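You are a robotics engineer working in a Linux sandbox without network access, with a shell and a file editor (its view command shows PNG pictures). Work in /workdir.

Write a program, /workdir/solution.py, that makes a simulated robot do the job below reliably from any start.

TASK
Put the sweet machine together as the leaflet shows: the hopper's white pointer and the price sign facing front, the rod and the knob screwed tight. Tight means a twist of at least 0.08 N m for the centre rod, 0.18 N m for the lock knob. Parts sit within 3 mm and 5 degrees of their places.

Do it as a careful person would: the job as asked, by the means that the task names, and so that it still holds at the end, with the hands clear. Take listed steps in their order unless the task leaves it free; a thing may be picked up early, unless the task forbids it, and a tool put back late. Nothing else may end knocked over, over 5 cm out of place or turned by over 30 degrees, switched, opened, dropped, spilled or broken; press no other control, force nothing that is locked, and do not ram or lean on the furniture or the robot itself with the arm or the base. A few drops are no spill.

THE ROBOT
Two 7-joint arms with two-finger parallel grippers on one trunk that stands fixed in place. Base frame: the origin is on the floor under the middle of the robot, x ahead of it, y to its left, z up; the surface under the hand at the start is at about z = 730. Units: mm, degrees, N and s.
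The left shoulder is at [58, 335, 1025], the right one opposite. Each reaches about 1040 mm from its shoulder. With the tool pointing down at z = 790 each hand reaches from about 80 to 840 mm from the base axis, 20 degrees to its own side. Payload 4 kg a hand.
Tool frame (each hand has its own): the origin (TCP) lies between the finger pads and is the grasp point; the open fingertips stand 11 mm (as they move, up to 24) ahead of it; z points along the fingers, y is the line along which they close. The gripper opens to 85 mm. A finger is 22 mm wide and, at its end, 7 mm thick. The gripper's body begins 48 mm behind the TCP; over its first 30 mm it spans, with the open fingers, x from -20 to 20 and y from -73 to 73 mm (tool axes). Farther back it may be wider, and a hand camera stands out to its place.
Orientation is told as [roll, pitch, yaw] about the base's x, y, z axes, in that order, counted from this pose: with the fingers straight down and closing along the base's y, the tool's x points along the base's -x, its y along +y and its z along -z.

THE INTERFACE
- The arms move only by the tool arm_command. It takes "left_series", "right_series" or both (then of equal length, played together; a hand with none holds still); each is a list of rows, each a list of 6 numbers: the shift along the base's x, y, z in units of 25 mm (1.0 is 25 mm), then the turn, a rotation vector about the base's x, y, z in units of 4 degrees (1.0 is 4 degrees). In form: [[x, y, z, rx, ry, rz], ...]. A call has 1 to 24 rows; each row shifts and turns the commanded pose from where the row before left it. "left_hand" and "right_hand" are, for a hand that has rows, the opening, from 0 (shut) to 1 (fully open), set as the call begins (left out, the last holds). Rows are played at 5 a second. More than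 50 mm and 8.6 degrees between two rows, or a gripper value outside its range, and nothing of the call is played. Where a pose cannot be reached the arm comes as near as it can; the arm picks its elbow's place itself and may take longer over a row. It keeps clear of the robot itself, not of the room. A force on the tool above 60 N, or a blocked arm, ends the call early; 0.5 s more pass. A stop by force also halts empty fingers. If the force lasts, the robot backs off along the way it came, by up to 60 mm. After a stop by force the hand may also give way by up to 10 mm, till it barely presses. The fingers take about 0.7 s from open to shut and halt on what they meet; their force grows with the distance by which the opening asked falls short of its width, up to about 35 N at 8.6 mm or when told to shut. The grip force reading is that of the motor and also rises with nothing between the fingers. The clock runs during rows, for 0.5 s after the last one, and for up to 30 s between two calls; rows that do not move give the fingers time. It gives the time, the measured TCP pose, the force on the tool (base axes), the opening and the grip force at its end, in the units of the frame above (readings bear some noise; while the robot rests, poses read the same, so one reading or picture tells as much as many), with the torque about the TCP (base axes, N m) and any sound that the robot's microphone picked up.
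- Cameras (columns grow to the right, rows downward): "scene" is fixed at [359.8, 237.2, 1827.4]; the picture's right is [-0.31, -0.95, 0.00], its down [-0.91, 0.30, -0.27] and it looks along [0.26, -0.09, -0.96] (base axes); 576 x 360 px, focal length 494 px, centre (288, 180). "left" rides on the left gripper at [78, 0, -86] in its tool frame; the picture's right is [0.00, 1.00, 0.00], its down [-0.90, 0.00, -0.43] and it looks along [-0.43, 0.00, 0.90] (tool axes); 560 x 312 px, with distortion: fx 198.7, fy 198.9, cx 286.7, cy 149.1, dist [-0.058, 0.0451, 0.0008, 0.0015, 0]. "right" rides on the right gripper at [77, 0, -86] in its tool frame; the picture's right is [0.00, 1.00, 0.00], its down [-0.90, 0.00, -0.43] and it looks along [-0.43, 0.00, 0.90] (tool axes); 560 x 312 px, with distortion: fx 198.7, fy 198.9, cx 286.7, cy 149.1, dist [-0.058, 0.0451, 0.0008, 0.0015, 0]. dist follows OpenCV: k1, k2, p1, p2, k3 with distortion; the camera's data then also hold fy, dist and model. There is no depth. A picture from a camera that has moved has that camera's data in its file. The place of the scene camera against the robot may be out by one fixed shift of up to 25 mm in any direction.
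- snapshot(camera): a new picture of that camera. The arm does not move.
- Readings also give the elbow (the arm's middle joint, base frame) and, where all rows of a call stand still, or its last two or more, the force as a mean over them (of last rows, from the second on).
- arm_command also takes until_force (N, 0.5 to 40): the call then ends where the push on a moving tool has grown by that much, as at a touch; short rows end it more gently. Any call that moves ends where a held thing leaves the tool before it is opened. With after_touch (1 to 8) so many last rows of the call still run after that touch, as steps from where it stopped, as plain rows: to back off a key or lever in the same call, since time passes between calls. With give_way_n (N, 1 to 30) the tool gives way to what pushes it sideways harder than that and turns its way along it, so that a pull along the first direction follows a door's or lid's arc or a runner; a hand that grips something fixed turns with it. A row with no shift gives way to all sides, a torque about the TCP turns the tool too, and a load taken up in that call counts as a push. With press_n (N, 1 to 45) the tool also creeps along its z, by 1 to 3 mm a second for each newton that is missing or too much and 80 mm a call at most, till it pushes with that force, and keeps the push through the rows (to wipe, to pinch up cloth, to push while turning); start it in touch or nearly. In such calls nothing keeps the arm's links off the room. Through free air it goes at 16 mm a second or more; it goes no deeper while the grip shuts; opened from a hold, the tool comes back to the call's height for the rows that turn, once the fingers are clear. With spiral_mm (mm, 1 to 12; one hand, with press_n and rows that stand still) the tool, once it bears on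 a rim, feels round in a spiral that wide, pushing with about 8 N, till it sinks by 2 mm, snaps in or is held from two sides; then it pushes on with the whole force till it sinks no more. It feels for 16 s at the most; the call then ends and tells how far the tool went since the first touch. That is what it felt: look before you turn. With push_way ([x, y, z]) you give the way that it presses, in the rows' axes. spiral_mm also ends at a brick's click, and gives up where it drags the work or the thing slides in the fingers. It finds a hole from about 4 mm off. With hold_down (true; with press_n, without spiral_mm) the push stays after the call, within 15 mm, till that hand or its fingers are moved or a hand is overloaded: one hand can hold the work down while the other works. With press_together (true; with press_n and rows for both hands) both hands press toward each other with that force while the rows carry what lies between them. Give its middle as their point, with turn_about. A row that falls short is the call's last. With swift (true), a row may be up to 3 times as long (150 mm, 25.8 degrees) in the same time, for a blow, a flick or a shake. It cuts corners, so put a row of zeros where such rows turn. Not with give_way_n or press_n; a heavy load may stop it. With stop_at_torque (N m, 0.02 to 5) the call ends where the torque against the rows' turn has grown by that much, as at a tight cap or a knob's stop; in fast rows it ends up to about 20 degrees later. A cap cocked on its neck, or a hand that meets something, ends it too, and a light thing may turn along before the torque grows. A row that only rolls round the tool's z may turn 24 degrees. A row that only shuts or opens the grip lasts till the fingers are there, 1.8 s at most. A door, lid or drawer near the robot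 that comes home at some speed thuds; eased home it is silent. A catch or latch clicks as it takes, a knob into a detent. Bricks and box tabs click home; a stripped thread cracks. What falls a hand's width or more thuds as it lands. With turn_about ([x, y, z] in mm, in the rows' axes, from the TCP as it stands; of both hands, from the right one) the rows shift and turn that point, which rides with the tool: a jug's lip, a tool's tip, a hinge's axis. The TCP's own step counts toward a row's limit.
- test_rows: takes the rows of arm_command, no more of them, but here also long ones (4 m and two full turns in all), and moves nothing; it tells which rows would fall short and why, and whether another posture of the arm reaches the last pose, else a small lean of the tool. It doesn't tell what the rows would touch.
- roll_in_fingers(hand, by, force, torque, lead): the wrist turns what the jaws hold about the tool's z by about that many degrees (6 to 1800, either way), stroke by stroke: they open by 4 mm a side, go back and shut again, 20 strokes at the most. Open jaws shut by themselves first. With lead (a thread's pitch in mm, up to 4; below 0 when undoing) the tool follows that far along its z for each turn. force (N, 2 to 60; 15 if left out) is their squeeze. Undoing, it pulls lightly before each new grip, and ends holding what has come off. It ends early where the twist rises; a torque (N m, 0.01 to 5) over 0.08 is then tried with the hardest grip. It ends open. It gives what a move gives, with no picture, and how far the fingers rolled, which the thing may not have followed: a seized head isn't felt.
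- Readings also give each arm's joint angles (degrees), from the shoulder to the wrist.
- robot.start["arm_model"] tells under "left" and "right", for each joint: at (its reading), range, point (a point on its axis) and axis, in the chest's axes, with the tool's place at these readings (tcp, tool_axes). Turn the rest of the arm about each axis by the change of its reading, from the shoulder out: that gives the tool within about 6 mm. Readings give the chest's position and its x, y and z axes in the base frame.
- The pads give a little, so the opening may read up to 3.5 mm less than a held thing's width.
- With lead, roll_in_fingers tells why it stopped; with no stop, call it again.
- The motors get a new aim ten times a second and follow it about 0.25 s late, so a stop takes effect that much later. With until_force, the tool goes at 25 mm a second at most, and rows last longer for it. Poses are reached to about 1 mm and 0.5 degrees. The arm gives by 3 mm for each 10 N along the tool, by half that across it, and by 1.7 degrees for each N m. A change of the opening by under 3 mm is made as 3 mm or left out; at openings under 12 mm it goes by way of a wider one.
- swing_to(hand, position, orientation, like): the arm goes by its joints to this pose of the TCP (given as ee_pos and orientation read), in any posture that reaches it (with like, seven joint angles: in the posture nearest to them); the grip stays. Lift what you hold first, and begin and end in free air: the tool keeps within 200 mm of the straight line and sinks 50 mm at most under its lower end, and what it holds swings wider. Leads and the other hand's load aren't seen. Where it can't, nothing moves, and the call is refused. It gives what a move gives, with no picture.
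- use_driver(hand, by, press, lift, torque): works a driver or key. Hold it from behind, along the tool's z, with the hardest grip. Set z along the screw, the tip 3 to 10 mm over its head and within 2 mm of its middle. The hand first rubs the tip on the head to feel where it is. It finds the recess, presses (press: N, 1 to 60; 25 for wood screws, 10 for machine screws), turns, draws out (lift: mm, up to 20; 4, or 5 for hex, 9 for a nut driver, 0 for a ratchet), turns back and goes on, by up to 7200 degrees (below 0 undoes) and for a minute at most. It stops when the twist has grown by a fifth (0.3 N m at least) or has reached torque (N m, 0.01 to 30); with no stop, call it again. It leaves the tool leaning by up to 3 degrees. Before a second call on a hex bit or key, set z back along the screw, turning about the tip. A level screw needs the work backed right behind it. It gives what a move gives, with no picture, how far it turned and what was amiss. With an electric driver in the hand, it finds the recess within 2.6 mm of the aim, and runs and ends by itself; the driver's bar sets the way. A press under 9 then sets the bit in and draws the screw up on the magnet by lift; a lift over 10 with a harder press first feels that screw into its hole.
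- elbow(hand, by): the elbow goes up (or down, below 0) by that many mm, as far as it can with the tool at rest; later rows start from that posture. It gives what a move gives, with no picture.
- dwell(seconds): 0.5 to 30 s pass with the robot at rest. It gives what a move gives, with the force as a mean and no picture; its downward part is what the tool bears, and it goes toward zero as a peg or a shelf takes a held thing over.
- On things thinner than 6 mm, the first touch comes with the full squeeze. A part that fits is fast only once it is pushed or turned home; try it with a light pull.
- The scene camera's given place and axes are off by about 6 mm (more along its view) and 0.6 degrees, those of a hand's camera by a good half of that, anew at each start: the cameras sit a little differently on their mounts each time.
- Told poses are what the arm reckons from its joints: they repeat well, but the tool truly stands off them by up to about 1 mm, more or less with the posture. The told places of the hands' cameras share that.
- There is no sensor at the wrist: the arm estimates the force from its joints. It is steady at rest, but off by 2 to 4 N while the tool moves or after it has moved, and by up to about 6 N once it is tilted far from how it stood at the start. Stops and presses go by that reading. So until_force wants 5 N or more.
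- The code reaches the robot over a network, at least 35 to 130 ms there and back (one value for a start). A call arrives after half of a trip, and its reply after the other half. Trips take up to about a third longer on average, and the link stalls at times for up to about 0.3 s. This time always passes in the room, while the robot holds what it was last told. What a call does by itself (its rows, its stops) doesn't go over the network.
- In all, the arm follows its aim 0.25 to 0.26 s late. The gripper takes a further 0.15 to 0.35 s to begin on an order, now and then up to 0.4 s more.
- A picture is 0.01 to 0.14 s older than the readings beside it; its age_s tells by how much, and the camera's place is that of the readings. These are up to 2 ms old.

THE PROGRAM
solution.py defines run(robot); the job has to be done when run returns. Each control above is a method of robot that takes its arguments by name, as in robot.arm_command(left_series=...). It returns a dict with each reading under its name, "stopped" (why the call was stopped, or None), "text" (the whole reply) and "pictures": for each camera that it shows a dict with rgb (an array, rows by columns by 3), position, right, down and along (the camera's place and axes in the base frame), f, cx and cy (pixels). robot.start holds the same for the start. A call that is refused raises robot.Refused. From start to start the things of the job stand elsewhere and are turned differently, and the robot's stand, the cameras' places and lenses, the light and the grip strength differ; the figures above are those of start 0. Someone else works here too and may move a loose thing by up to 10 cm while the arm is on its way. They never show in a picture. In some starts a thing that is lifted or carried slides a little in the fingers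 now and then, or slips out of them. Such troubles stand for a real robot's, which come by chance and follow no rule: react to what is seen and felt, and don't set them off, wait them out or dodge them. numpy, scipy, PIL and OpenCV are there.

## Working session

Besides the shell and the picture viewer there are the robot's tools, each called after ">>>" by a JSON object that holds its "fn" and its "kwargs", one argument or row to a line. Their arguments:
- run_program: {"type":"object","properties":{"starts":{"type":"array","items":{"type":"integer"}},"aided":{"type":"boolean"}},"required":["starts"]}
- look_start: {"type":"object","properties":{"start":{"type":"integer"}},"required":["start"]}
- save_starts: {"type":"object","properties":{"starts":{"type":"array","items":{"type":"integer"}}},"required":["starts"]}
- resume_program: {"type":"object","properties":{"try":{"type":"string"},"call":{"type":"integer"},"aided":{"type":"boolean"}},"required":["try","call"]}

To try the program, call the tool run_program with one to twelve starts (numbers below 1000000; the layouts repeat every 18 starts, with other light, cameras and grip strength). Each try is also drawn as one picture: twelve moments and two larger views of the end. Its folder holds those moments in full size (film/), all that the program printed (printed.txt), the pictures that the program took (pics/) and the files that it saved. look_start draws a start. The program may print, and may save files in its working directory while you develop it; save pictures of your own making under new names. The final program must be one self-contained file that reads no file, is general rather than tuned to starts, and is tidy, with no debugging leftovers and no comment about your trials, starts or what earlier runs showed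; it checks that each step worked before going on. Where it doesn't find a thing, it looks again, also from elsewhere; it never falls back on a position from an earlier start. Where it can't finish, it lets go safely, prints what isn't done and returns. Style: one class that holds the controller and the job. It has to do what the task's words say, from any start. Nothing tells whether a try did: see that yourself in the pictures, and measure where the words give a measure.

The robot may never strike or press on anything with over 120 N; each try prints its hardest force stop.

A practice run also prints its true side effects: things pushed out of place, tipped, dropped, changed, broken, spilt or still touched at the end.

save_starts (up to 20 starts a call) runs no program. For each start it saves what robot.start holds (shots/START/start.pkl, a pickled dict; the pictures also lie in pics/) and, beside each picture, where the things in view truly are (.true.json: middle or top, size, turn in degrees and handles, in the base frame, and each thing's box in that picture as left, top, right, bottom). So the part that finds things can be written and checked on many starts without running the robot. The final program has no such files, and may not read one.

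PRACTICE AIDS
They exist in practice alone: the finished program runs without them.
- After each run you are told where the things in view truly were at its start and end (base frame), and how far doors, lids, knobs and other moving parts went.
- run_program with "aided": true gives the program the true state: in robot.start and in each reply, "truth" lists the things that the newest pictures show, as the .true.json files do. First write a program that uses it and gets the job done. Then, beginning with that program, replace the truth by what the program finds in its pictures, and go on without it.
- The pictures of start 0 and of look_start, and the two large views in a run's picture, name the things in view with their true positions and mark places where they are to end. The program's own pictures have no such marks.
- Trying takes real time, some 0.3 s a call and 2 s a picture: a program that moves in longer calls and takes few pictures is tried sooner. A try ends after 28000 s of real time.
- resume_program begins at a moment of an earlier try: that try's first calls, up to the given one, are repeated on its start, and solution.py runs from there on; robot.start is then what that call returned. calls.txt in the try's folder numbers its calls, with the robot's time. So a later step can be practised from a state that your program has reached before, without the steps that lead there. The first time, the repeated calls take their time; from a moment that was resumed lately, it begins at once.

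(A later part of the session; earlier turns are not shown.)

```bash
cd /workdir; cat dev/b_vision.py dev/b2_search.py dev/c_grip.py
```

```text
# ---------------------------------------------------------------- seeing


def make_view(picture, camera=None):
    """A picture with its told camera pose; camera holds the mount's correction."""
    axes = np.column_stack([picture["right"], picture["down"], picture["along"]])
    told = shift(*picture["position"])
    told[:3, :3] = Rotation.from_matrix(axes).as_matrix()
    smooth = cv2.GaussianBlur(np.float32(picture["rgb"]), (0, 0), 0.6)
    grain = np.median(norm(cv2.Sobel(np.sqrt(smooth + 4), cv2.CV_32F, 1, 0, scale=2)))
    return Record(told=told, camera=camera or Record(error=np.zeros(7)), smooth=smooth, grain=grain,
                  focal=np.array([picture["f"], picture.get("fy", picture["f"])]),
                  centre=np.array([picture["cx"], picture["cy"]]) - 0.5,
                  lens=np.array(picture.get("dist", np.zeros(5)), float), tool=None, gripper=None)


def eye_of(view):
    return view.told @ twist(view.camera.error)


def project(view, points):
    local = apply(inverse(eye_of(view)), points)
    depth = np.maximum(local[..., 2], 1e-3)
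    x, y = np.clip(local[..., 0] / depth, -3, 3), np.clip(local[..., 1] / depth, -3, 3)
    k1, k2, p1, p2, k3 = view.lens
    r2 = x * x + y * y
    radial = 1 + r2 * (k1 + r2 * (k2 + r2 * k3))
    u = x * radial + 2 * p1 * x * y + p2 * (r2 + 2 * x * x)
    v = y * radial + p1 * (r2 + 2 * y * y) + 2 * p2 * x * y
    return np.stack([u, v], -1) * view.focal * (1 + view.camera.error[6] / 100) + view.centre


def in_frame(view, pixels, border=3):
    rows, columns = view.smooth.shape[:2]
    return ((pixels >= border) & (pixels < [columns - 1 - border, rows - 1 - border])).all(-1)


def sample(image, pixels):
    pixels = np.asarray(pixels, np.float32)
    if pixels.ndim == 2:
        return sample(image, pixels[:, None])[:, 0]
    return cv2.remap(image, pixels, None, cv2.INTER_LINEAR, borderMode=cv2.BORDER_REPLICATE)


def visible_edges(view, body, pose, blockers=()):
    """The body's edge points and directions, in its own frame, that the view can show."""
    eye = eye_of(view)[:3, 3]
    points, tangents = joined([(body.points, body.tangents), contours_of(body.solids, apply(inverse(pose), eye))])
    placed = apply(pose, points)
    foreshortened = np.abs((unit(placed - eye) * (tangents @ pose[:3, :3].T)).sum(1)) > 0.96
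    keep = np.flatnonzero(in_frame(view, project(view, placed)) & ~foreshortened)
    covers = [(body, pose, -0.15)] + [(other, where, 0.3) for other, where in blockers]
    if view.gripper is not None:
        covers.append((view.gripper, view.tool, 1.5))
    for other, where, margin in covers:
        if len(keep) and other.tint != "clear":
            keep = keep[~hidden(other, where, placed[keep], eye, margin)]
    return points[keep], tangents[keep]


def edge_profiles(view, points, tangents, reach):
    """Where the edge points fall in the view, their normals there and the contrast along these."""
    pixels = project(view, points)
    along = project(view, points + tangents * 0.5) - pixels
    length = norm(along)
    along = unit(along)
    normals = along[:, ::-1] * [1, -1]
    steps = np.arange(-reach - 0.5, reach + 0.51, 0.5)
    lines = pixels[:, None] + steps[:, None] * normals[:, None]
    colours = sum(sample(view.smooth, lines + side * along[:, None]) for side in (-1, 0, 1)) / 3
    contrast = norm(colours[:, 2:] - colours[:, :-2]) * 8 / np.sqrt(colours.mean((1, 2)) + 4)[:, None]
    return pixels, normals, steps[1:-1], contrast / (view.grain + 0.5), length


def nearest_edges(steps, contrast, spread):
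    """For each profile the offset to its likeliest edge, and how far that can be trusted."""
    left, middle, right = contrast[:, :-2], contrast[:, 1:-1], contrast[:, 2:]
    peak = (middle > left) & (middle >= right)
    offsets = steps[1:-1] + 0.25 * (right - left) / np.where(peak, 2 * middle - left - right, np.inf)
    strength = np.clip((middle - 0.9) / 3, 0, 1) * (middle / (contrast.max(1, keepdims=True) + 1e-6)) ** 0.7
    chance = peak * strength * np.exp(-0.5 * (offsets / spread) ** 2)
    total = chance.sum(1)
    return (chance * offsets).sum(1) / (total + 1e-9), np.minimum(total, 1.0)


def fit(sightings, place, prior, spreads=(4, 3, 2, 1.5, 1, 0.8, 0.8)):
    """Moves bodies, and cameras if wanted, till their edges meet those in the views.

    sightings lists (view, body, blockers). place(x) gives a pose for each of them and may set camera errors;
    prior is how far each x is expected to lie from 0. Gives x, the share of the edges met and x's covariance.
    """
    prior = np.asarray(prior, float)
    x, shown = np.zeros(len(prior)), None
    for number, spread in enumerate(spreads):
        poses = place(x)
        if number % 3 == 0:
            shown = [visible_edges(view, body, pose, blockers)
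                     for (view, body, blockers), pose in zip(sightings, poses)]
        used = [i for i, (points, _) in enumerate(shown) if len(points)]
        if not used:
            return x, 0.0, np.diag(prior ** 2)
        found = []
        for i in used:
            pixels, normals, steps, contrast, length = edge_profiles(
                sightings[i][0], apply(poses[i], shown[i][0]), shown[i][1] @ poses[i][:3, :3].T,
                np.ceil(2.5 * spread))
            found.append((pixels, normals, *nearest_edges(steps, contrast, spread), np.minimum(length, 1.0)))
        pixels, normals, offsets, trust, length = (np.concatenate(column) for column in zip(*found))
        slopes = []
        for nudge in np.eye(len(x)) * 0.02:
            moved = place(x + nudge)
            there = np.vstack([project(sightings[i][0], apply(moved[i], shown[i][0])) for i in used])
            slopes.append(((there - pixels) * normals).sum(1) / 0.02)
        weighted = np.array(slopes) * trust * length
        normal = weighted @ np.transpose(slopes) + np.diag(prior ** -2)
        x = x + np.linalg.solve(normal, weighted @ offsets - x / prior ** 2) * (1.4 if spread > 1 else 1.1)
    place(x)
    return x, float((trust * length).sum() / length.sum()), np.linalg.inv(normal)




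# ---------------------------------------------------------------- searching the table

WORKTOP = np.array([[150.0, -750.0], [1140.0, 750.0]])


def tint_of(colours, tint, valid):
    """How well each colour agrees with the tint, given that most of the valid ones are the table's grey."""
    grey = np.median(colours[valid], 0) + 1
    balance = np.median(colours[valid] / (colours[valid].mean(-1, keepdims=True) + 1), 0) + 1e-3
    r, g, b = np.moveaxis(colours / balance / (colours.max(-1, keepdims=True) + 15), -1, 0)
    hues = dict(red=r - np.maximum(g, b), yellow=np.minimum(r, g) - b, blue=(b - r) * 0.6, green=g - np.maximum(r, b))
    if tint in hues:
        return np.clip((hues[tint] - 0.05) / 0.13, 0, 1)
    plain = np.clip((0.24 - np.max(list(hues.values()), 0)) / 0.1, 0, 1)
    light = np.where(valid, colours.mean(-1), grey.mean())
    ratio = (light + 1) / (cv2.medianBlur(light.astype(np.uint8), 51) + 1.0)
    shades = dict(dark=(0.85 - ratio) / 0.2, white=np.maximum(ratio - 1, light / 255 - 0.85) / 0.12)
    return plain * np.clip(shades.get(tint, 1.0), 0, 1)


def shadow(sheet, solids, pose):
    """The cells of the sheet that the solids cover, as seen from its camera."""
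    mask = np.zeros(sheet.size[::-1], np.uint8)
    for corners in (piece for solid in solids for piece in solid.pieces):
        rays = apply(pose, corners) - sheet.eye
        cells = (sheet.eye + rays * (TABLE - sheet.eye[2]) / np.minimum(rays[:, 2:], -5))[:, :2] - sheet.corner
        cv2.fillConvexPoly(mask, cv2.convexHull(np.int32(cells / sheet.cell * 8)), 1, shift=3)
    return mask


def lay_out(view, area, cell):
    """A sheet: the view laid on the table's plane, with its edges' directions as doubled angles."""
    size = tuple(np.int32((area[1] - area[0]) / cell))
    sheet = Record(view=view, eye=eye_of(view)[:3, 3], corner=area[0] + cell / 2, cell=cell, size=size)
    steps = [low + (np.arange(2 * count) + 0.5) * cell / 2 for low, count in zip(area[0], size)]
    places = np.stack(np.meshgrid(*steps, [TABLE]), -1)[:, :, 0]
    pixels = np.array([np.float32(project(view, row)) for row in np.array_split(places.reshape(-1, 3), 4)])
    pixels = pixels.reshape(*places.shape[:2], 2)
    colours = sample(view.smooth, pixels)
    dx, dy = (cv2.Sobel(np.sqrt(colours + 4), cv2.CV_32F, k, 1 - k, scale=2) for k in (1, 0))
    energy = (dx * dx + dy * dy).sum(2)
    edges = np.dstack([(dy * dy - dx * dx).sum(2), -(2 * dx * dy).sum(2)]) / (energy + (2 * view.grain + 1) ** 2)[..., None]
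    sheet.edges, sheet.clutter, sheet.colours = (cv2.resize(image, size, interpolation=cv2.INTER_AREA)
                                                 for image in (edges, np.float32(energy > 120), colours))
    steepness = -unit(places[::2, ::2] - sheet.eye)[..., 2]
    free = ~widened(shadow(sheet, view.gripper.seen, view.tool), 3)
    sheet.weight = np.float32(np.clip((steepness - 0.5) / 0.3, 0, 1) * in_frame(view, pixels[::2, ::2]) * free)
    return sheet


def layer(sheets, evidence, height, pad):
    """The sheets' mean evidence for a level plane at that height, with a border of pad cells."""
    total = 0.0
    for sheet, image in zip(sheets, evidence):
        scale = max((sheet.eye[2] - height) / (sheet.eye[2] - TABLE), 0.01)
        foot = (sheet.eye[:2] - sheet.corner) / sheet.cell
        total = total + cv2.warpAffine(image, np.c_[np.eye(2) * scale, foot * (1 - scale) + pad],
                                       np.add(sheet.size, 2 * pad))
    return [np.ascontiguousarray(total[..., k] / (total[..., 3] + 0.4)) for k in range(3)]


def template(body, rest):
    """Level edges of the resting body, weighted by how often they show from above, and points within it."""
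    points, tangents = apply(rest, body.points), body.tangents @ rest[:3, :3].T
    usable = np.flatnonzero((np.abs(tangents[:, 2]) < 0.92) & (points[:, 2] < TABLE + 175))
    eyes = [(0, 0), (200, 0), (-200, 0), (0, 200), (0, -200)]
    weights = np.mean([~hidden(body, rest, points[usable], [*eye, TABLE + 430]) for eye in eyes], 0) ** 2
    chosen = usable[np.searchsorted(np.cumsum(weights), (np.arange(60) + 0.5) / 60 * weights.sum())]
    inside = np.random.default_rng(0).uniform(body.low, body.high, (4000, 3))
    inside = apply(rest, inside[distance(body.solids, inside) < 0])
    return points[chosen], tangents[chosen], inside[inside[:, 2] < points[chosen, 2].max()][:20]


def proposals(sheets, evidence, body, rests, period):
    """Poses at which the body's edges and tint match the sheets best, the best first."""
    cell, (columns, rows) = sheets[0].cell, sheets[0].size
    found = []
    for rest in rests:
        points, tangents, inside = template(body, rest)
        radius = norm(np.vstack([points, inside])[:, :2]).max()
        layers, pad = {}, int(radius / cell) + 2
        span = period if abs(rest[2, 2]) > 0.99 else 360

        def shifted(point, channel):
            column, row, level = np.int32(np.round((point - TABLE * UP) / [cell, cell, 1.7 * cell])) + [pad, pad, 0]
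            if level not in layers:
                layers[level] = layer(sheets, evidence, TABLE + level * 1.7 * cell, pad)
            return layers[level][channel][row:row + rows, column:column + columns]

        for angle in np.linspace(0, span, int(np.ceil(np.radians(span) * radius / cell / 1.7)), endpoint=False):
            turned = turn("z", angle)
            tinted = np.mean([shifted(point, 2) for point in apply(turned, inside)], 0)
            met = np.zeros_like(tinted)
            for point, tangent in zip(apply(turned, points), apply(turned, tangents)):
                doubled = 2 * np.radians(heading(tangent))
                for channel, share in enumerate((np.cos(doubled), np.sin(doubled))):
                    cv2.scaleAdd(shifted(point, channel), share / len(points), met, met)
            score = met * (0.25 + tinted)
            for _ in range(2):
                _, best, _, peak = cv2.minMaxLoc(score)
                found.append((best, shift(*(sheets[0].corner + np.multiply(peak, cell))) @ turned @ rest))
                cv2.circle(score, peak, 5, 0, -1)
    kept = []
    for score, pose in sorted(found, key=lambda pair: -pair[0]):
        changes = [difference(other @ shift(*body.middle), pose @ shift(*body.middle)) for other in kept]
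        near = [change for change in changes if norm(change[:3]) < 25]
        if len(near) < 5 and all(norm(change[:3]) > 10 or norm(change[3:]) > 20 for change in near):
            kept.append(pose)
        if len(kept) == 14 or score < 0.4 * max(found, key=lambda pair: pair[0])[0]:
            break
    return kept


def moved(pose, body, step):
    """The pose, shifted and turned about the body's middle, in the outer axes."""
    middle = apply(pose, body.middle)
    return shift(*middle) @ twist(step) @ shift(*-middle) @ pose


def refine(views, body, pose, blockers, prior=(5, 5, 0.5, 0.5, 0.5, 8), spreads=(3, 2, 1.5, 1, 1, 0.8)):
    """The pose that fits the nearest views best, and the share of the body's edges that they show there."""
    middle = apply(pose, body.middle)
    views = [view for view in views if in_frame(view, project(view, middle), -2 * body.high[0] / 3)]
    views = sorted(views, key=lambda view: norm(view.told[:3, 3] - middle))[:5]
    step, share, _ = fit([(view, body, blockers) for view in views],
                         lambda step: [moved(pose, body, step)] * len(views), prior, spreads)
    return moved(pose, body, step), share


def widened(mask, cells):
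    return cv2.dilate(mask, np.ones((2 * cells + 1, 2 * cells + 1))) > 0


def search(sheets, body, rests, period, known, guesses=()):
    """The likeliest poses of the body, each with a score up to 1, leaving out what the known bodies explain."""
    evidence = []
    for sheet in sheets:
        weight = sheet.weight.copy()
        for other, pose in known:
            weight[widened(shadow(sheet, other.solids, pose), 1)] = 0
        tinted = tint_of(sheet.colours, body.tint, sheet.weight > 0)
        evidence.append(np.float32(np.dstack([sheet.edges, tinted, np.ones_like(weight)]) * weight[..., None]))
    found = []
    for guess in [*guesses, *proposals(sheets, evidence, body, rests, period)]:
        pose, share = refine([sheet.view for sheet in sheets], body, guess, known)
        within, around, area = np.zeros(4), np.zeros(2), 1
        for sheet, image in zip(sheets, evidence):
            mask = shadow(sheet, body.solids, pose)
            band = image[..., 3] * (widened(mask, int(20 / sheet.cell)) & ~widened(mask, 2))
            within += image[mask > 0].sum(0)
            area = max(area, mask.sum())
            around += (band * sheet.clutter).sum(), band.sum()
        plain = np.clip(1.15 - 2.5 * around[0] / (around[1] + 1), 0.4, 1)
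        shown = min(0.4 + 0.5 * within[3] / area, 1)
        found.append((share * plain * shown * (0.2 + 0.8 * within[2] / (within[3] + 1)), pose))
    return sorted(found, key=lambda pair: -pair[0])


# ---------------------------------------------------------------- the gripper


def fingertip(opening):
    """How far the fingertips stand ahead of the TCP."""
    return np.sqrt(57.5 ** 2 - (opening / 2 - 5.7) ** 2) - 33.0


@functools.lru_cache(maxsize=None)
def gripper_shape(opening):
    half, tip = opening / 2, fingertip(opening)
    knuckle = np.array([62.0, -87.0]) + (1 - opening / 85) * np.array([-6.0, 23.5])
    solids = [box(-20, 20, -22, 22, -100, -60), box(-30, 30, -38, 38, -100, -74), tube(0, 47, -360, -92),
              box(20, 95, -22, 22, -112, -70), box(30, 92, -46, 46, -172, -140), box(-67, -30, -25, 25, -127, -83)]
    for side in (-1, 1):
        plane = np.array([[0, 0, side, 0], [side, 0, 0, 0], [0, 1, 0, 0], [0, 0, 0, 1.0]])
        solids += [
            prism([(half, tip), (half + 7.5, tip), (half + 8.5, tip - 38), (half, tip - 38)], -11, 11, plane),
            prism([(half + 1, tip - 37), (half + 14, tip - 34), (half + 32, tip - 47), (half + 32, tip - 57),
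                   (half + 1, tip - 51)], -14, 14, plane),
            prism([(half + 32, tip - 49), (half + 19, tip - 53), knuckle + [-30, -6], knuckle + [7, -5],
                   knuckle + [7, 3]], -14, 14, plane),
            prism([(half + 1, tip - 41), (half + 14, tip - 43), (21, -80), (6, -75)], -20, 20, plane)]
    return shape(solids, spacing=5.0, seen=solids[:2] + solids[6:])
```

```bash
cd /workdir; cat dev/d_parts.py
```

```text
# ---------------------------------------------------------------- the parts
# A part's frame stands as in the finished machine: z up from its underside, the front toward -y.

STANDOFF = 80.0
LIFT = 40.0
HOVER = 10.0
ALL_ROUND = range(0, 360, 15)


def base_shape():
    solids = [box(-55, 55, -105.6, 55.3, 0.5, 10.8), tube(0, 3.9, 10, 138.8), tube(0, 2.7, 138.8, 149.5),
              tube(25.2, 27.1, 10, 13.8, (0, -76.5)), box(58, 115.9, -61.9, -52, 0.5, 19.4),
              box(58, 115.9, -47.8, -38.1, 0.5, 19.4), box(58, 61.4, -52, -47.8, 0.5, 19.4),
              box(113.2, 115.9, -52, -47.8, 0.5, 19.4)]
    for side in (-1, 1):
        solids.append(box(side * 41.1, side * 45.7, -46, 46, 10, 94.5))
        for end in (-1, 1):
            solids += [box(side * 28.3, side * 41.1, end * 43.7, end * 46, 10, 94.5),
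                       box(side * 32.9, side * 41.1, end * 38.6, end * 43.7, 10, 94.5),
                       box(side * 28.3, side * 41.1, end * 35.4, end * 38.6, 10, 94.5)]
    return shape(solids, "red")


def block_shape():
    steps = [box(-40, 40, a, b, 7, 18) for a, b in ((-94.7, -82), (-77.6, -31.5), (-27.5, 18), (22, 35))]
    return shape([box(-40, 40, -94.7, 95, 0.5, 7), tube(8.6, 14.8, 7, 26.5, (0, 73.3))] + steps, "yellow")


def leaflet_shape():
    across = np.array([[0, 0, 1, 0], [1, 0, 0, 0], [0, 1, 0, 0], [0, 0, 0, 1.0]])
    sheet = shift(0, -96.5) @ turn("x", 63)
    rules = [[(-198, y, 0), (198, y, 0)] for y in (100, 189)] + [[(x, 100, 0), (x, 277, 0)] for x in (-119, -40, 40, 119)]
    return shape([prism([(-96.5, 0), (96.5, 0), (38.5, 265)], -210, 210, across)], spacing=6.0,
                 marks=[segment(*apply(sheet, ends), 6.0) for ends in rules])


def plate(width, height):
    return box(0.3 - width / 2, width / 2 - 0.3, -1.5, 1.5, 0.3, height - 0.3)


def grasps(point, width, leans, headings, bite=8.0, spare=10.0, ledge=0.0, sunk=True, cost=0.0):
    """Ways to take a part. The fingers close along y, turned by a heading, and lean about that line.

    With sunk, the point's z is the lowest that the fingers get; else the pads reach past it by bite.
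    ledge is the height over the table at which the machine stops the fingers.
    """
    found = []
    for lean, facing in itertools.product(leans, headings):
        depth = bite * np.cos(np.radians(lean)) + 11 * abs(np.sin(np.radians(lean)))
        centre = np.add(point, depth * UP * sunk)
        pose = turn("z", facing) @ shift(*centre) @ turn("y", lean) @ DOWN @ shift(z=bite - fingertip(width))
        found.append(Record(pose=pose, width=width, opening=min(width + 2 * spare, 85.0), lowest=centre[2] - depth,
                            ledge=ledge, cost=cost + (lean / 25) ** 2 * sunk))
    return found


def round_grasps(width, lowest, most=30, **more):
    return grasps((0, 0, lowest), width, range(-most, most + 1, 5), ALL_ROUND, **more)


def wall_grasps(inner, outer, lowest, most, **more):
    return [grasp for side in (-1, 1) for grasp in grasps(
        (0, side * (inner + outer - 1.4) / 2, lowest), outer - inner + 1.4, range(-most, most + 1, 5), ALL_ROUND, **more)]


def edge_grasps(height):
    """A plate by its side edges: at its top to set it in, at its middle to turn it over."""
    return (grasps((0, 0, height - 17), 65, range(-40, 41, 5), (90, 270), ledge=95)
            + grasps((0, 0, height / 2), 65, [*range(-130, -44, 5), *range(45, 131, 5)], (90, 270),
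                     bite=5, ledge=np.inf, sunk=False))


def part(body, seat, entry, holds, turns=(0,), rests=(0,), screwed=False, flats=False):
    """seat is its place in the base's frame; entry how far over that it first meets the machine.

    turns are the turns about z that are as good as the seat, rests the tilts about x at which it lies still.
    """
    lying = []
    for tilt in rests:
        tilted = turn("x", tilt) @ shift(*-body.middle)
        lying.append(shift(z=TABLE + 0.3 - apply(tilted, body.corners)[:, 2].min()) @ tilted)
    return Record(body=body, seat=seat, entry=entry, grasps=holds, turns=turns, rests=lying, middle=body.middle,
                  screwed=screwed, flats=flats)


def catalogue():
    """The parts in the leaflet's order."""
    hexagon = [(8.08 * np.cos(a), 8.08 * np.sin(a)) for a in np.radians(range(0, 360, 60))]
    pointer = [(-11, -49.8), (0, -63.7), (11, -49.8)]
    thin = dict(bite=5, spare=7)
    spout = dict(bite=5, spare=6, ledge=50, sunk=False)
    pockets = [circle(8.5, 10.3, apply(turn("z", angle), [23, 0, 0])) for angle in (0, 120, 240)]
    return {
        "catch dish": part(
            shape([tube(0, 22, 0.3, 3), lathe([(20, 0.3), (23, 0.3), (24.2, 13.7), (20.6, 13.7)])], "yellow"),
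            shift(0, -76.5, 12), 4, round_grasps(48, 5.5, 15, bite=6, spare=7), ALL_ROUND),
        "coin box": part(
            shape([plate(65, 81), box(-25.8, 25.8, -31, -28, 0.3, 39.7), box(-25.8, -22.9, -28, -1.5, 0.3, 39.7),
                   box(22.9, 25.8, -28, -1.5, 0.3, 39.7), box(-22.9, 22.9, -28, -1.5, 0.3, 3)], "dark"),
            shift(0, 41.1, 12), 83, grasps((0, 0, 66), 65, range(-40, 41, 5), (90, 270), ledge=95)),
        "chute plate": part(
            shape([plate(65, 38), box(-13.7, 13.7, -24.1, -1.5, 19.7, 21.7), box(-13.7, 13.7, -24.1, -1.5, 33.3, 36),
                   box(-13.7, -10.9, -24.1, -1.5, 21.7, 33.3), box(10.9, 13.7, -24.1, -1.5, 21.7, 33.3)]),
            shift(0, -41.1, 12), 83,
            edge_grasps(38) + grasps((-16, 0, 28), 27, range(-130, -39, 5), (90,), **spout)
            + grasps((16, 0, 28), 27, range(40, 131, 5), (270,), **spout),
            rests=(40.3, -90)),
        "price sign": part(
            shape([plate(50, 62)], "green"), shift(87.3, -50, 8), 12,
            grasps((0, 0, 44), 3, range(-30, 31, 5), (0, 180), bite=10)),
        "coin plate": part(
            shape([plate(65, 42), box(-16, 16, -15.5, -8.5, 17, 23),
                   prism(np.multiply(hexagon, 0.75) + [0, 20], 1.5, 8.5, turn("x", 90))], "yellow"),
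            shift(0, -41.1, 50), 45, edge_grasps(42), rests=(52.5, 126, 90)),
        "hopper": part(
            shape([tube(4.3, 10, 0.3, 6.5), box(-49.8, 49.8, -49.8, 49.8, 6.5, 11.6), tube(37.8, 42, 11.6, 40.3),
                   prism(pointer, 6.5, 11.6)], "dark",
                  [circle(4.3, 11.6), circle(8.5, 11.6, (0, -24))]
                  + [segment(a, b, 0.6) for a, b in itertools.combinations(np.c_[pointer, [11.6] * 3], 2)]),
            shift(z=89), 61, wall_grasps(38, 42, 20, 30, spare=7)),
        "dosing wheel": part(
            shape([tube(4.1, 36.3, 0.5, 10.3), tube(4.1, 11, 10.3, 21.8)], "white", pockets), shift(z=101), 49,
            round_grasps(22, 12, 35, bite=6, spare=7), (0, 120, 240)),
        "stirrer": part(
            shape([tube(4.1, 10.8, 0.5, 15.4)] + [box(10, 32.8, -2, 2, 0.5, 4.2, turn("z", 90 * k)) for k in range(4)],
                  "blue"),
            shift(z=123), 27, round_grasps(22, 5.5, bite=6, spare=7), (0, 90, 180, 270)),
        "large ring": part(
            shape([tube(42.7, 49.9, 0.5, 15.3)]), shift(z=101), 49,
            wall_grasps(43, 50, 8, 15, ledge=131, **thin), ALL_ROUND),
        "centre rod": part(
            shape([prism(hexagon, 0, 72.5), tube(0, 2.7, 72.5, 104.7)]), shift(z=140.5), 10,
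            grasps((0, 0, 45), 14, range(-30, 31, 5), range(0, 360, 60), bite=14, spare=8), ALL_ROUND,
            screwed=True, flats=True),
        "globe": part(
            shape([tube(43.2, 46.3, 0, 12), lathe([(43.2, 12), (46.3, 12), (55.3, 28), (52, 28)]),
                   lathe([(52, 28), (55.3, 28), (59, 42), (55, 42)]), lathe([(55, 42), (59, 42), (56.2, 60), (52, 60)]),
                   lathe([(52, 60), (56.2, 60), (45.6, 79.7), (33.2, 79.7)]), tube(33.2, 37.3, 79.7, 94.8)], "clear"),
            shift(z=116.7), 129, round_grasps(75, 83, 20), ALL_ROUND),
        "small ring": part(
            shape([tube(38, 43.7, 0.4, 13.5)], "yellow"), shift(z=200), 46,
            wall_grasps(38.2, 44, 6.5, 20, ledge=212, **thin), ALL_ROUND),
        "domed lid": part(
            shape([tube(3.4, 30, 0.3, 6.1), lathe([(3.4, 6.1), (43.9, 6.1), (43.9, 8.7), (15.5, 17), (3.4, 17)]),
                   tube(3.4, 15.5, 17, 26.7)], "red"),
            shift(z=207.5), 38, round_grasps(31.2, 18, bite=6, spare=7), ALL_ROUND),
        "lock knob": part(
            shape([tube(0, 9, 0.3, 3), tube(0, 14.3, 3, 19.1)], "dark"), shift(z=235), 10.5, round_grasps(29.6, 3, 40, spare=7), ALL_ROUND,
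            screwed=True),
    }
```

```bash
cd /workdir; cat dev/e_plan.py dev/g_ctl.py
```

```text
# ---------------------------------------------------------------- reaching and planning

HANDS = ("left", "right")


def make_arm(model, chest):
    shoulder, elbow, wrist = np.array(model["point"])[[1, 3, 5]]
    return Record(shoulder=shoulder + chest, upper=norm(elbow - shoulder), fore=norm(wrist - elbow),
                  hand=norm(np.array(model["tcp"]) - wrist),
                  roll_sign=-np.sign(np.dot(model["axis"][6], model["tool_axes"][2])))


def posture(arm, poses):
    """With the elbow up: the wrist's distance from the shoulder, its bearing, its bend and the hand's roll."""
    pointing = poses[..., :3, 2]
    span = poses[..., :3, 3] - arm.hand * pointing - arm.shoulder
    reach = norm(span)
    along = np.minimum((reach ** 2 + arm.upper ** 2 - arm.fore ** 2) / (2 * reach), arm.upper)[..., None]
    above = np.cross(unit(span), unit(np.cross(UP, span)))
    forearm = unit(span - along * unit(span) - np.sqrt(arm.upper ** 2 - along ** 2) * above)
    hinge = np.cross(forearm, pointing)
    bend = np.arctan2(norm(hinge), (forearm * pointing).sum(-1))
    roll = np.arctan2((poses[..., :3, 0] * hinge).sum(-1), -(poses[..., :3, 1] * hinge).sum(-1))
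    return reach, np.degrees(np.arctan2(span[..., 1], span[..., 0])), np.degrees(bend), np.degrees(roll)


def strain(arm, poses, rolling=True):
    """How near the poses are to the arm's limits: 0 at ease, infinite out of reach."""
    reach, bearing, bend, roll = posture(arm, poses)
    total = 0.0
    for value, easy, limit in ((reach, 680, 727), (-reach, -330, -270), (bend, 95, 114), (-bend, -30, -12),
                               (np.abs(roll) * rolling, 125, 166), (np.abs(bearing), 80, 110)):
        share = np.maximum(value - easy, 0) / (limit - easy)
        total = total + np.where(share > 1, np.inf, 2 * share ** 2)
    return total


def within_reach(arm, pose, reach=715.0):
    """The pose, drawn level toward the shoulder as far as the arm needs."""
    span = pose[:3, 3] - arm.hand * pose[:3, 2] - arm.shoulder
    excess = norm(span[:2]) - np.sqrt(max(reach ** 2 - span[2] ** 2, 0))
    return shift(*-unit(span[:2]) * max(excess, 0)) @ pose


def to_coordinates(arm, pose, roll=None):
    """Position, lean and turn of the tool, the turn counted as the last joint makes it."""
    _, bearing, _, usual = posture(arm, pose)
    lean = unit(np.cross(-UP, pose[:3, 2]))[:2] * np.degrees(np.arccos(np.clip(-pose[2, 2], -1, 1)))
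    wound = bearing + 180 + (usual if roll is None else roll)
    facing = heading(-(twist([0, 0, 0, *-lean, 0]) @ pose)[:2, 0])
    return np.r_[pose[:3, 3], lean, wound + wrap(facing - wound)]


def from_coordinates(values):
    return twist([*values[:5], 0]) @ turn("z", values[5]) @ DOWN


def sweep(corners, step=40.0, angle=8.0):
    """Poses along the straight lines between coordinates."""
    poses = []
    for a, b in zip(corners, corners[1:]):
        count = int(np.ceil(max(norm((b - a)[:3]) / step, norm((b - a)[3:]) / angle)))
        poses += [from_coordinates(a + (b - a) * (k + 1) / count) for k in range(count)]
    return poses


def room(bodies, obstacles, enough=20.0):
    """The least gap between any of the placed bodies and the obstacles or the table."""
    gap = enough
    for body, pose in bodies:
        points = apply(pose, body.points)
        low, high = points.min(0), points.max(0)
        gap = min(gap, low[2] - TABLE)
        for other, where in obstacles:
            centre = apply(where, (other.low + other.high) / 2)
            if norm(centre - np.clip(centre, low, high)) < norm(other.high - other.low) / 2 + gap:
                gap = clearance(body, pose, other, where, gap)
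    return gap


def route(arm, start, roll, end, load, obstacles):
    """A way of the tool from start to end that keeps its load, (body, pose in the tool), clear."""
    first, last = to_coordinates(arm, start, roll), to_coordinates(arm, end)

    def gap_at(pose):
        return room([(body, pose @ offset) for body, offset in load], obstacles, 30.0)

    at_ends = gap_at(start), gap_at(end)
    best = None
    for detour, height in itertools.product((0, 150), range(0, 401, 50)):
        corners = [first]
        for share, values in ((0, first), (0.5, (first + last) / 2), (1, last)):
            raised = np.r_[values[0] - detour * (share == 0.5), values[1], max(values[2], TABLE + height), values[3:]]
            raised[:3] = within_reach(arm, from_coordinates(raised), 722)[:3, 3]
            corners.append(raised)
        corners.append(last)
        poses = sweep(corners, 15.0, 6.0)
        if not poses:
            return []
        if np.isinf(strain(arm, np.array(poses), rolling=False)).any():
            continue
        worst = np.inf
        for pose in poses:
            wanted = min(25.0, *(gap - 1 + max(norm((pose - there)[:2, 3]) - 5, 0) / 3
                                 for gap, there in zip(at_ends, (start, end))))
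            worst = min(worst, gap_at(pose) - wanted)
            if worst < -15:
                break
        if worst >= 0:
            return sweep(corners)
        if worst >= -15 and (best is None or worst > best[0]):
            best = worst, corners
    return sweep(best[1]) if best else None


def cheapest_chain(taking, leaving, goals, legs=3):
    """The cheapest carries from place 0 to a goal, as (from, way, to); costs are by place and way."""
    arrival = np.r_[0.0, np.full(len(taking) - 1, np.inf)]
    steps, best = [], (np.inf, None, None)
    for leg in range(legs):
        holding = arrival[:, None] + taking
        options = holding.min(0) + leaving + 6.0
        arrival = options.min(1)
        steps.append((holding.argmin(0), options.argmin(1)))
        goal = goals[arrival[goals].argmin()]
        if arrival[goal] < best[0]:
            best = arrival[goal], leg, goal
        if best[0] < 6.0 * (leg + 2):
            break
    if best[1] is None:
        return None
    chain, place = [], best[2]
    for sources, ways in steps[best[1]::-1]:
        chain.insert(0, (sources[ways[place]], ways[place], place))
        place = chain[0][0]
    return chain


def plan(arms, part, pose, seat, spots, obstacles, hands=HANDS):
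    """The first carry of the best plan that brings the part to its seat, if need be by way of free spots."""
    ways = [(hand, grasp) for hand in hands for grasp in part.grasps]
    facings = ALL_ROUND if len(part.turns) < len(ALL_ROUND) else (0,)
    places = [pose] + [seat @ turn("z", angle) for angle in part.turns]
    goals = np.arange(1, len(places))
    places += [shift(*spot) @ turn("z", angle) @ rest for spot in spots for angle in facings for rest in part.rests[:2]]
    tools = np.array(places)[:, None] @ np.array([grasp.pose for _, grasp in ways])
    drops = np.array([max(grasp.ledge + 1.5 - part.seat[2, 3] - grasp.lowest, 0) for _, grasp in ways])
    tools[goals, :, 2, 3] += np.minimum(drops, part.entry)
    canted = np.array([shift(z=abs(angle) / 3) @ tools[0] @ turn("x", angle) for angle in (0, -8, 8)])
    costs = np.where([way[0] == "left" for way in ways], *(strain(arms[hand], canted) for hand in HANDS))
    cants = (costs + [[0], [9], [9]]).argmin(0)
    tools[0] = canted[cants, range(len(ways))]
    raised, drawn_back = tools.copy(), tools @ shift(z=-STANDOFF)
    raised[..., 2, 3] += LIFT
    raised[goals, :, 2, 3] += part.entry + HOVER - LIFT - np.minimum(drops, part.entry)
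    leaning = np.degrees(np.arccos(np.clip(-tools[..., 2, 2], -1, 1)))
    leaving = np.where(leaning > 54, np.inf, (leaning / 25) ** 2 + (leaning / 38) ** 6)
    taking = np.zeros_like(leaving)
    for hand in hands:
        own = np.array([way[0] == hand for way in ways])
        leaving[:, own] += np.maximum(strain(arms[hand], tools[:, own]), strain(arms[hand], raised[:, own]))
        taking[:, own] = strain(arms[hand], drawn_back[:, own]) / 2
    taking += leaving
    if part.screwed:
        for (angle, most), hand in itertools.product(((-65, 4), (-35, np.inf), (35, np.inf), (65, 4)), hands):
            own = np.ix_(goals, [way[0] == hand for way in ways])
            turned = shift(z=6) @ about(seat[:3, 3], angle) @ tools[own]
            leaving[own] += np.minimum(strain(arms[hand], turned) / 2, most)
    taking[0] += 9 * (cants > 0)
    taking[goals], leaving[0] = np.inf, np.inf
    leaving[goals] += np.where(np.isinf(drops), np.inf, [grasp.cost for _, grasp in ways])
    same = np.unique(np.round(tools[..., :3, 1:] @ [100, 37, 1] + 0.123, 1).reshape(-1, 3), axis=0,
                     return_inverse=True)[1].reshape(taking.shape)
    checked = set()
    while chain := cheapest_chain(taking, leaving, goals):
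        fresh = [(place, way) for source, way, target in chain for place in (source, target)
                 if same[place, way] not in checked]
        if not fresh:
            _, way, target = chain[0]
            return Record(hand=ways[way][0], grasp=ways[way][1], approach=inverse(pose) @ tools[0, way],
                          target=places[target], final=target in goals, drop=drops[way] if target in goals else 0.0,
                          legs=len(chain))
        place, way = fresh[0]
        grasp, tool = ways[way][1], tools[place, way]
        bodies = [(gripper_shape(round(grasp.opening)), there) for there in (tool, raised[place, way])]
        bodies += [(gripper_shape(round(grasp.width)), tool), (gripper_shape(85), drawn_back[place, way]),
                   (gripper_shape(round(grasp.opening)), tool @ shift(z=-30))]
        gap = room(bodies, obstacles, 8.0)
        twins = same == same[place, way]
        checked.add(same[place, way])
        for costs in (taking, leaving):
            costs[twins] += np.inf if gap < 1 else 3 * (1 - gap / 8) ** 2
    return None


# ---------------------------------------------------------------- the robot and the job

CAMERA = np.array([77.5, 0.0, -86.0])
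SIGHT = unit([-0.31, 0.0, 0.95])
THREAD = 6 * 360
PITCH = 1.0


class Trouble(Exception):
    """A step did not work."""


class Assembler:
    def __init__(self, robot):
        self.robot = robot
        self.state = dict(robot.start)
        self.arms = {hand: make_arm(robot.start["arm_model"][hand], robot.start["chest position"]) for hand in HANDS}
        self.aims = {hand: self.tool(hand) for hand in HANDS}
        self.cameras = {hand: Record(error=np.zeros(7)) for hand in HANDS}
        self.parts = catalogue()
        self.bodies = {name: part.body for name, part in self.parts.items()}
        self.bodies.update(base=shape(base_solids()), block=shape(block_solids()))
        self.poses = {}
        self.seated = {}
        self.held = None
        self.working = None

    # ------------------------------------------------------------ moving

    def call(self, control, **arguments):
        reply = getattr(self.robot, control)(**arguments)
        self.state.update(reply)
        return reply

    def tool(self, hand):
        pose = shift(*self.state[hand + "_ee_pos"])
        pose[:3, :3] = Rotation.from_euler("xyz", self.state[hand + "_orientation"], degrees=True).as_matrix()
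        return pose @ DOWN

    def opening(self, hand):
        return self.state[hand + "_opening"]

    def play(self, hand, poses, opening=None, **options):
        """Takes the tool through the poses; gives why it stopped early, if it did."""
        rows = [(difference(a, b) / [25, 25, 25, 4, 4, 4]).tolist() for a, b in zip([self.aims[hand]] + poses, poses)]
        if opening is not None:
            options[hand + "_hand"] = float(np.clip(opening / 85, 0, 1))
        size = int(np.ceil(len(rows) / np.ceil(len(rows) / 24))) if rows else 1
        for first in range(0, len(rows), size):
            reply = self.call("arm_command", **{hand + "_series": rows[first:first + size]}, **options)
            self.aims[hand] = poses[min(first + size, len(rows)) - 1]
            if reply["stopped"] or "press_n" in options:
                self.aims[hand] = self.tool(hand)
                return reply["stopped"]
            if any("out of reach" in key for key in reply):
                self.aims[hand] = self.tool(hand)
                return "fell short"
        return None

    def glide(self, hand, target, step=30.0, angle=6.0, **options):
        start = self.aims[hand]
        change = difference(start, target)
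        count = max(1, int(np.ceil(max(norm(change[:3]) / step, norm(change[3:]) / angle))))
        poses = []
        for share in np.arange(1, count + 1) / count:
            pose = twist(change * share)
            pose[:3, :3] = pose[:3, :3] @ start[:3, :3]
            poses.append(shift(*start[:3, 3]) @ pose)
        return self.play(hand, poses, **options)

    def rest(self, hand):
        """Lets the arm come to rest and counts further moves from where it truly stands."""
        self.call("dwell", seconds=0.5)
        self.aims[hand] = self.tool(hand)

    def settle(self, hand, target, within=0.4):
        """Brings the tool onto a near target in free air, as exactly as it goes."""
        for _ in range(4):
            error = difference(self.tool(hand), target)
            if norm(error[:3]) < within and norm(error[3:]) < within:
                return
            self.glide(hand, target, step=10)
            self.rest(hand)

    def grip(self, hand, opening):
        self.play(hand, [self.aims[hand]], opening)
        return self.opening(hand)

    def obstacles(self, without=None):
        return [(self.bodies[name], self.pose_of(name)) for name in [*self.poses, *self.seated] if name != without]

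    def pose_of(self, name):
        return self.poses["base"] @ self.seated[name] if name in self.seated else self.poses[name]

    def travel(self, hand, target, opening=None):
        """Goes to the target through free air, with the other arm out of the way."""
        if self.working not in (None, hand):
            self.park(self.working)
        self.working = hand
        for attempt in range(3):
            load = [(gripper_shape(round(self.opening(hand))), np.eye(4))]
            if self.held and self.held.hand == hand:
                load.append((self.bodies[self.held.name], self.held.offset))
            roll = self.state[hand + "_joint angles"][6] * self.arms[hand].roll_sign
            poses = route(self.arms[hand], self.aims[hand], roll, target, load, self.obstacles())
            if poses is None:
                raise Trouble("no free way for the " + hand + " hand")
            stop = self.play(hand, poses + [target], opening)
            if stop not in (None, "fell short"):
                raise Trouble(stop)
            if stop or abs(self.state[hand + "_joint angles"][2]) > 40:
                self.call("elbow", hand=hand, by=200)
            if stop is None:
                return
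            self.aims[hand] = self.tool(hand)
        raise Trouble("the " + hand + " hand does not get there")

    def park(self, hand):
        self.working = None
        side = np.sign(self.arms[hand].shoulder[1])
        self.travel(hand, shift(420, side * 520, TABLE + 330) @ turn("z", 180 + side * 27) @ DOWN, 85)
        self.working = None

    # ------------------------------------------------------------ looking

    def look(self, hand):
        self.rest(hand)
        view = make_view(self.call("snapshot", camera=hand)["pictures"][hand], self.cameras[hand])
        view.tool, view.gripper = self.tool(hand), gripper_shape(round(self.opening(hand)))
        return view

    def viewpoints(self, hand, point, span):
        """Free tool poses that show the point from about that far, one for each side, the easiest first."""
        found, obstacles = [], self.obstacles()
        for facing in range(0, 360, 30):
            poses = np.array([shift(*point) @ turn("z", facing) @ turn("y", lean) @ DOWN
                              @ shift(*-(CAMERA + (span + more) * SIGHT))
                              for more in (0, 40, 80) for lean in range(-20, 51, 10)])
            leaning = np.degrees(np.arccos(np.clip(-poses[:, 2, 2], -1, 1)))
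            costs = strain(self.arms[hand], poses) + (leaning / 30) ** 2 + np.repeat([0, 1, 2], 8)
            for cost, pose in sorted(zip(costs, poses), key=lambda pair: pair[0]):
                if np.isfinite(cost) and room([(gripper_shape(85), pose)], obstacles, 30.0) >= 30:
                    found.append(Record(cost=cost, pose=pose, facing=facing))
                    break
        return sorted(found, key=lambda viewpoint: viewpoint.cost)

    def free_spots(self, name):
        """Places on the table, among where the parts lay, with room for this part."""
        grid = np.array(list(itertools.product(range(250, 850, 15), range(-600, 600, 15), [TABLE + 4])), float)
        grid = grid[[cv2.pointPolygonTest(self.table, point[:2], True) > 10 for point in grid]]
        body = self.bodies[name]
        free = np.min([distance(other.solids, apply(inverse(pose), grid)) for other, pose in self.obstacles(name)], 0)
        free -= norm((body.high - body.low)[:2]) / 2
        spots = []
        for _ in range(4):
            best = np.argmax(np.minimum(free, 70) - norm(grid[:, :2] - [500, -50]) / 20)
            if free[best] < 20:
                break
            spots.append(grid[best, :2])
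            free[norm(grid - grid[best]) < 120] = -np.inf
        return spots

    def swing_of(self, hand, axis):
        """The turns about the axis, from the tool's pose, between which the hand can go; a multiple of 60 apart."""
        tool, load, obstacles = self.tool(hand), gripper_shape(50), self.obstacles()
        ends = []
        for way in (-10, 10):
            angle = 0
            while abs(angle) < 300:
                pose = about(axis, angle + way) @ tool
                if strain(self.arms[hand], pose) > 2.6 or room([(load, shift(z=8) @ pose)], obstacles, 5.0) < 3:
                    break
                angle += way
            ends.append(angle)
        stroke = min((ends[1] - ends[0]) // 60 * 60, 240)
        if not stroke:
            raise Trouble("no room to turn")
        first = np.clip(stroke / 2, ends[0] + stroke, ends[1])
        return first, first - stroke

    def turn_hand(self, hand, start, axis, angles, sink=0.0, step=8.0, **options):
        """Turns the tool, from its start pose, between two angles about the upright axis."""
        count = max(1, int(np.ceil(abs(angles[1] - angles[0]) / step)))
        return self.play(hand, [shift(z=-sink * share) @ about(axis, angles[0] + (angles[1] - angles[0]) * share) @ start
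                                for share in np.arange(1, count + 1) / count], **options)

    def screw(self, hand):
        """Turns the held part down its thread, stroke by stroke, till it stands fast in the fingers."""
        part, start, width = self.parts[self.held.name], self.tool(hand), self.opening(hand)
        axis = (start @ self.held.offset)[:3, 3]
        first, last = self.swing_of(hand, axis)
        angle, turned, twists = 0, 0, []
        while turned < THREAD + 1400:
            if angle == last:
                self.grip(hand, width + 12)
                self.turn_hand(hand, start, axis, (last, first), step=20, swift=True)
                self.rest(hand)
                self.settle(hand, about(axis, first) @ start, 1.0)
                self.grip(hand, 0)
                angle = first
            step = min(angle - last, 20 if turned > THREAD - 600 else 120)
            sink = step / 360 * PITCH * (turned < THREAD + 180)
            jammed = self.turn_hand(hand, start, axis, (angle, angle - step), sink, stop_at_torque=0.7)
            if jammed and turned < THREAD - 360:
                raise Trouble("it jams on its thread")
            start, angle, turned = shift(z=-sink) @ start, angle - step, turned + step
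            if turned > THREAD - 600:
                twists.append(self.state[hand + "_moment"][2])
            spread = part.flats and turned > THREAD - 360 and self.opening(hand) > width + 0.8
            slipping = turned > THREAD + 420 and np.mean(twists[-12:]) > np.mean(twists[:12]) + 0.1
            if jammed or spread or slipping:
                return
        raise Trouble("it does not get tight")
```

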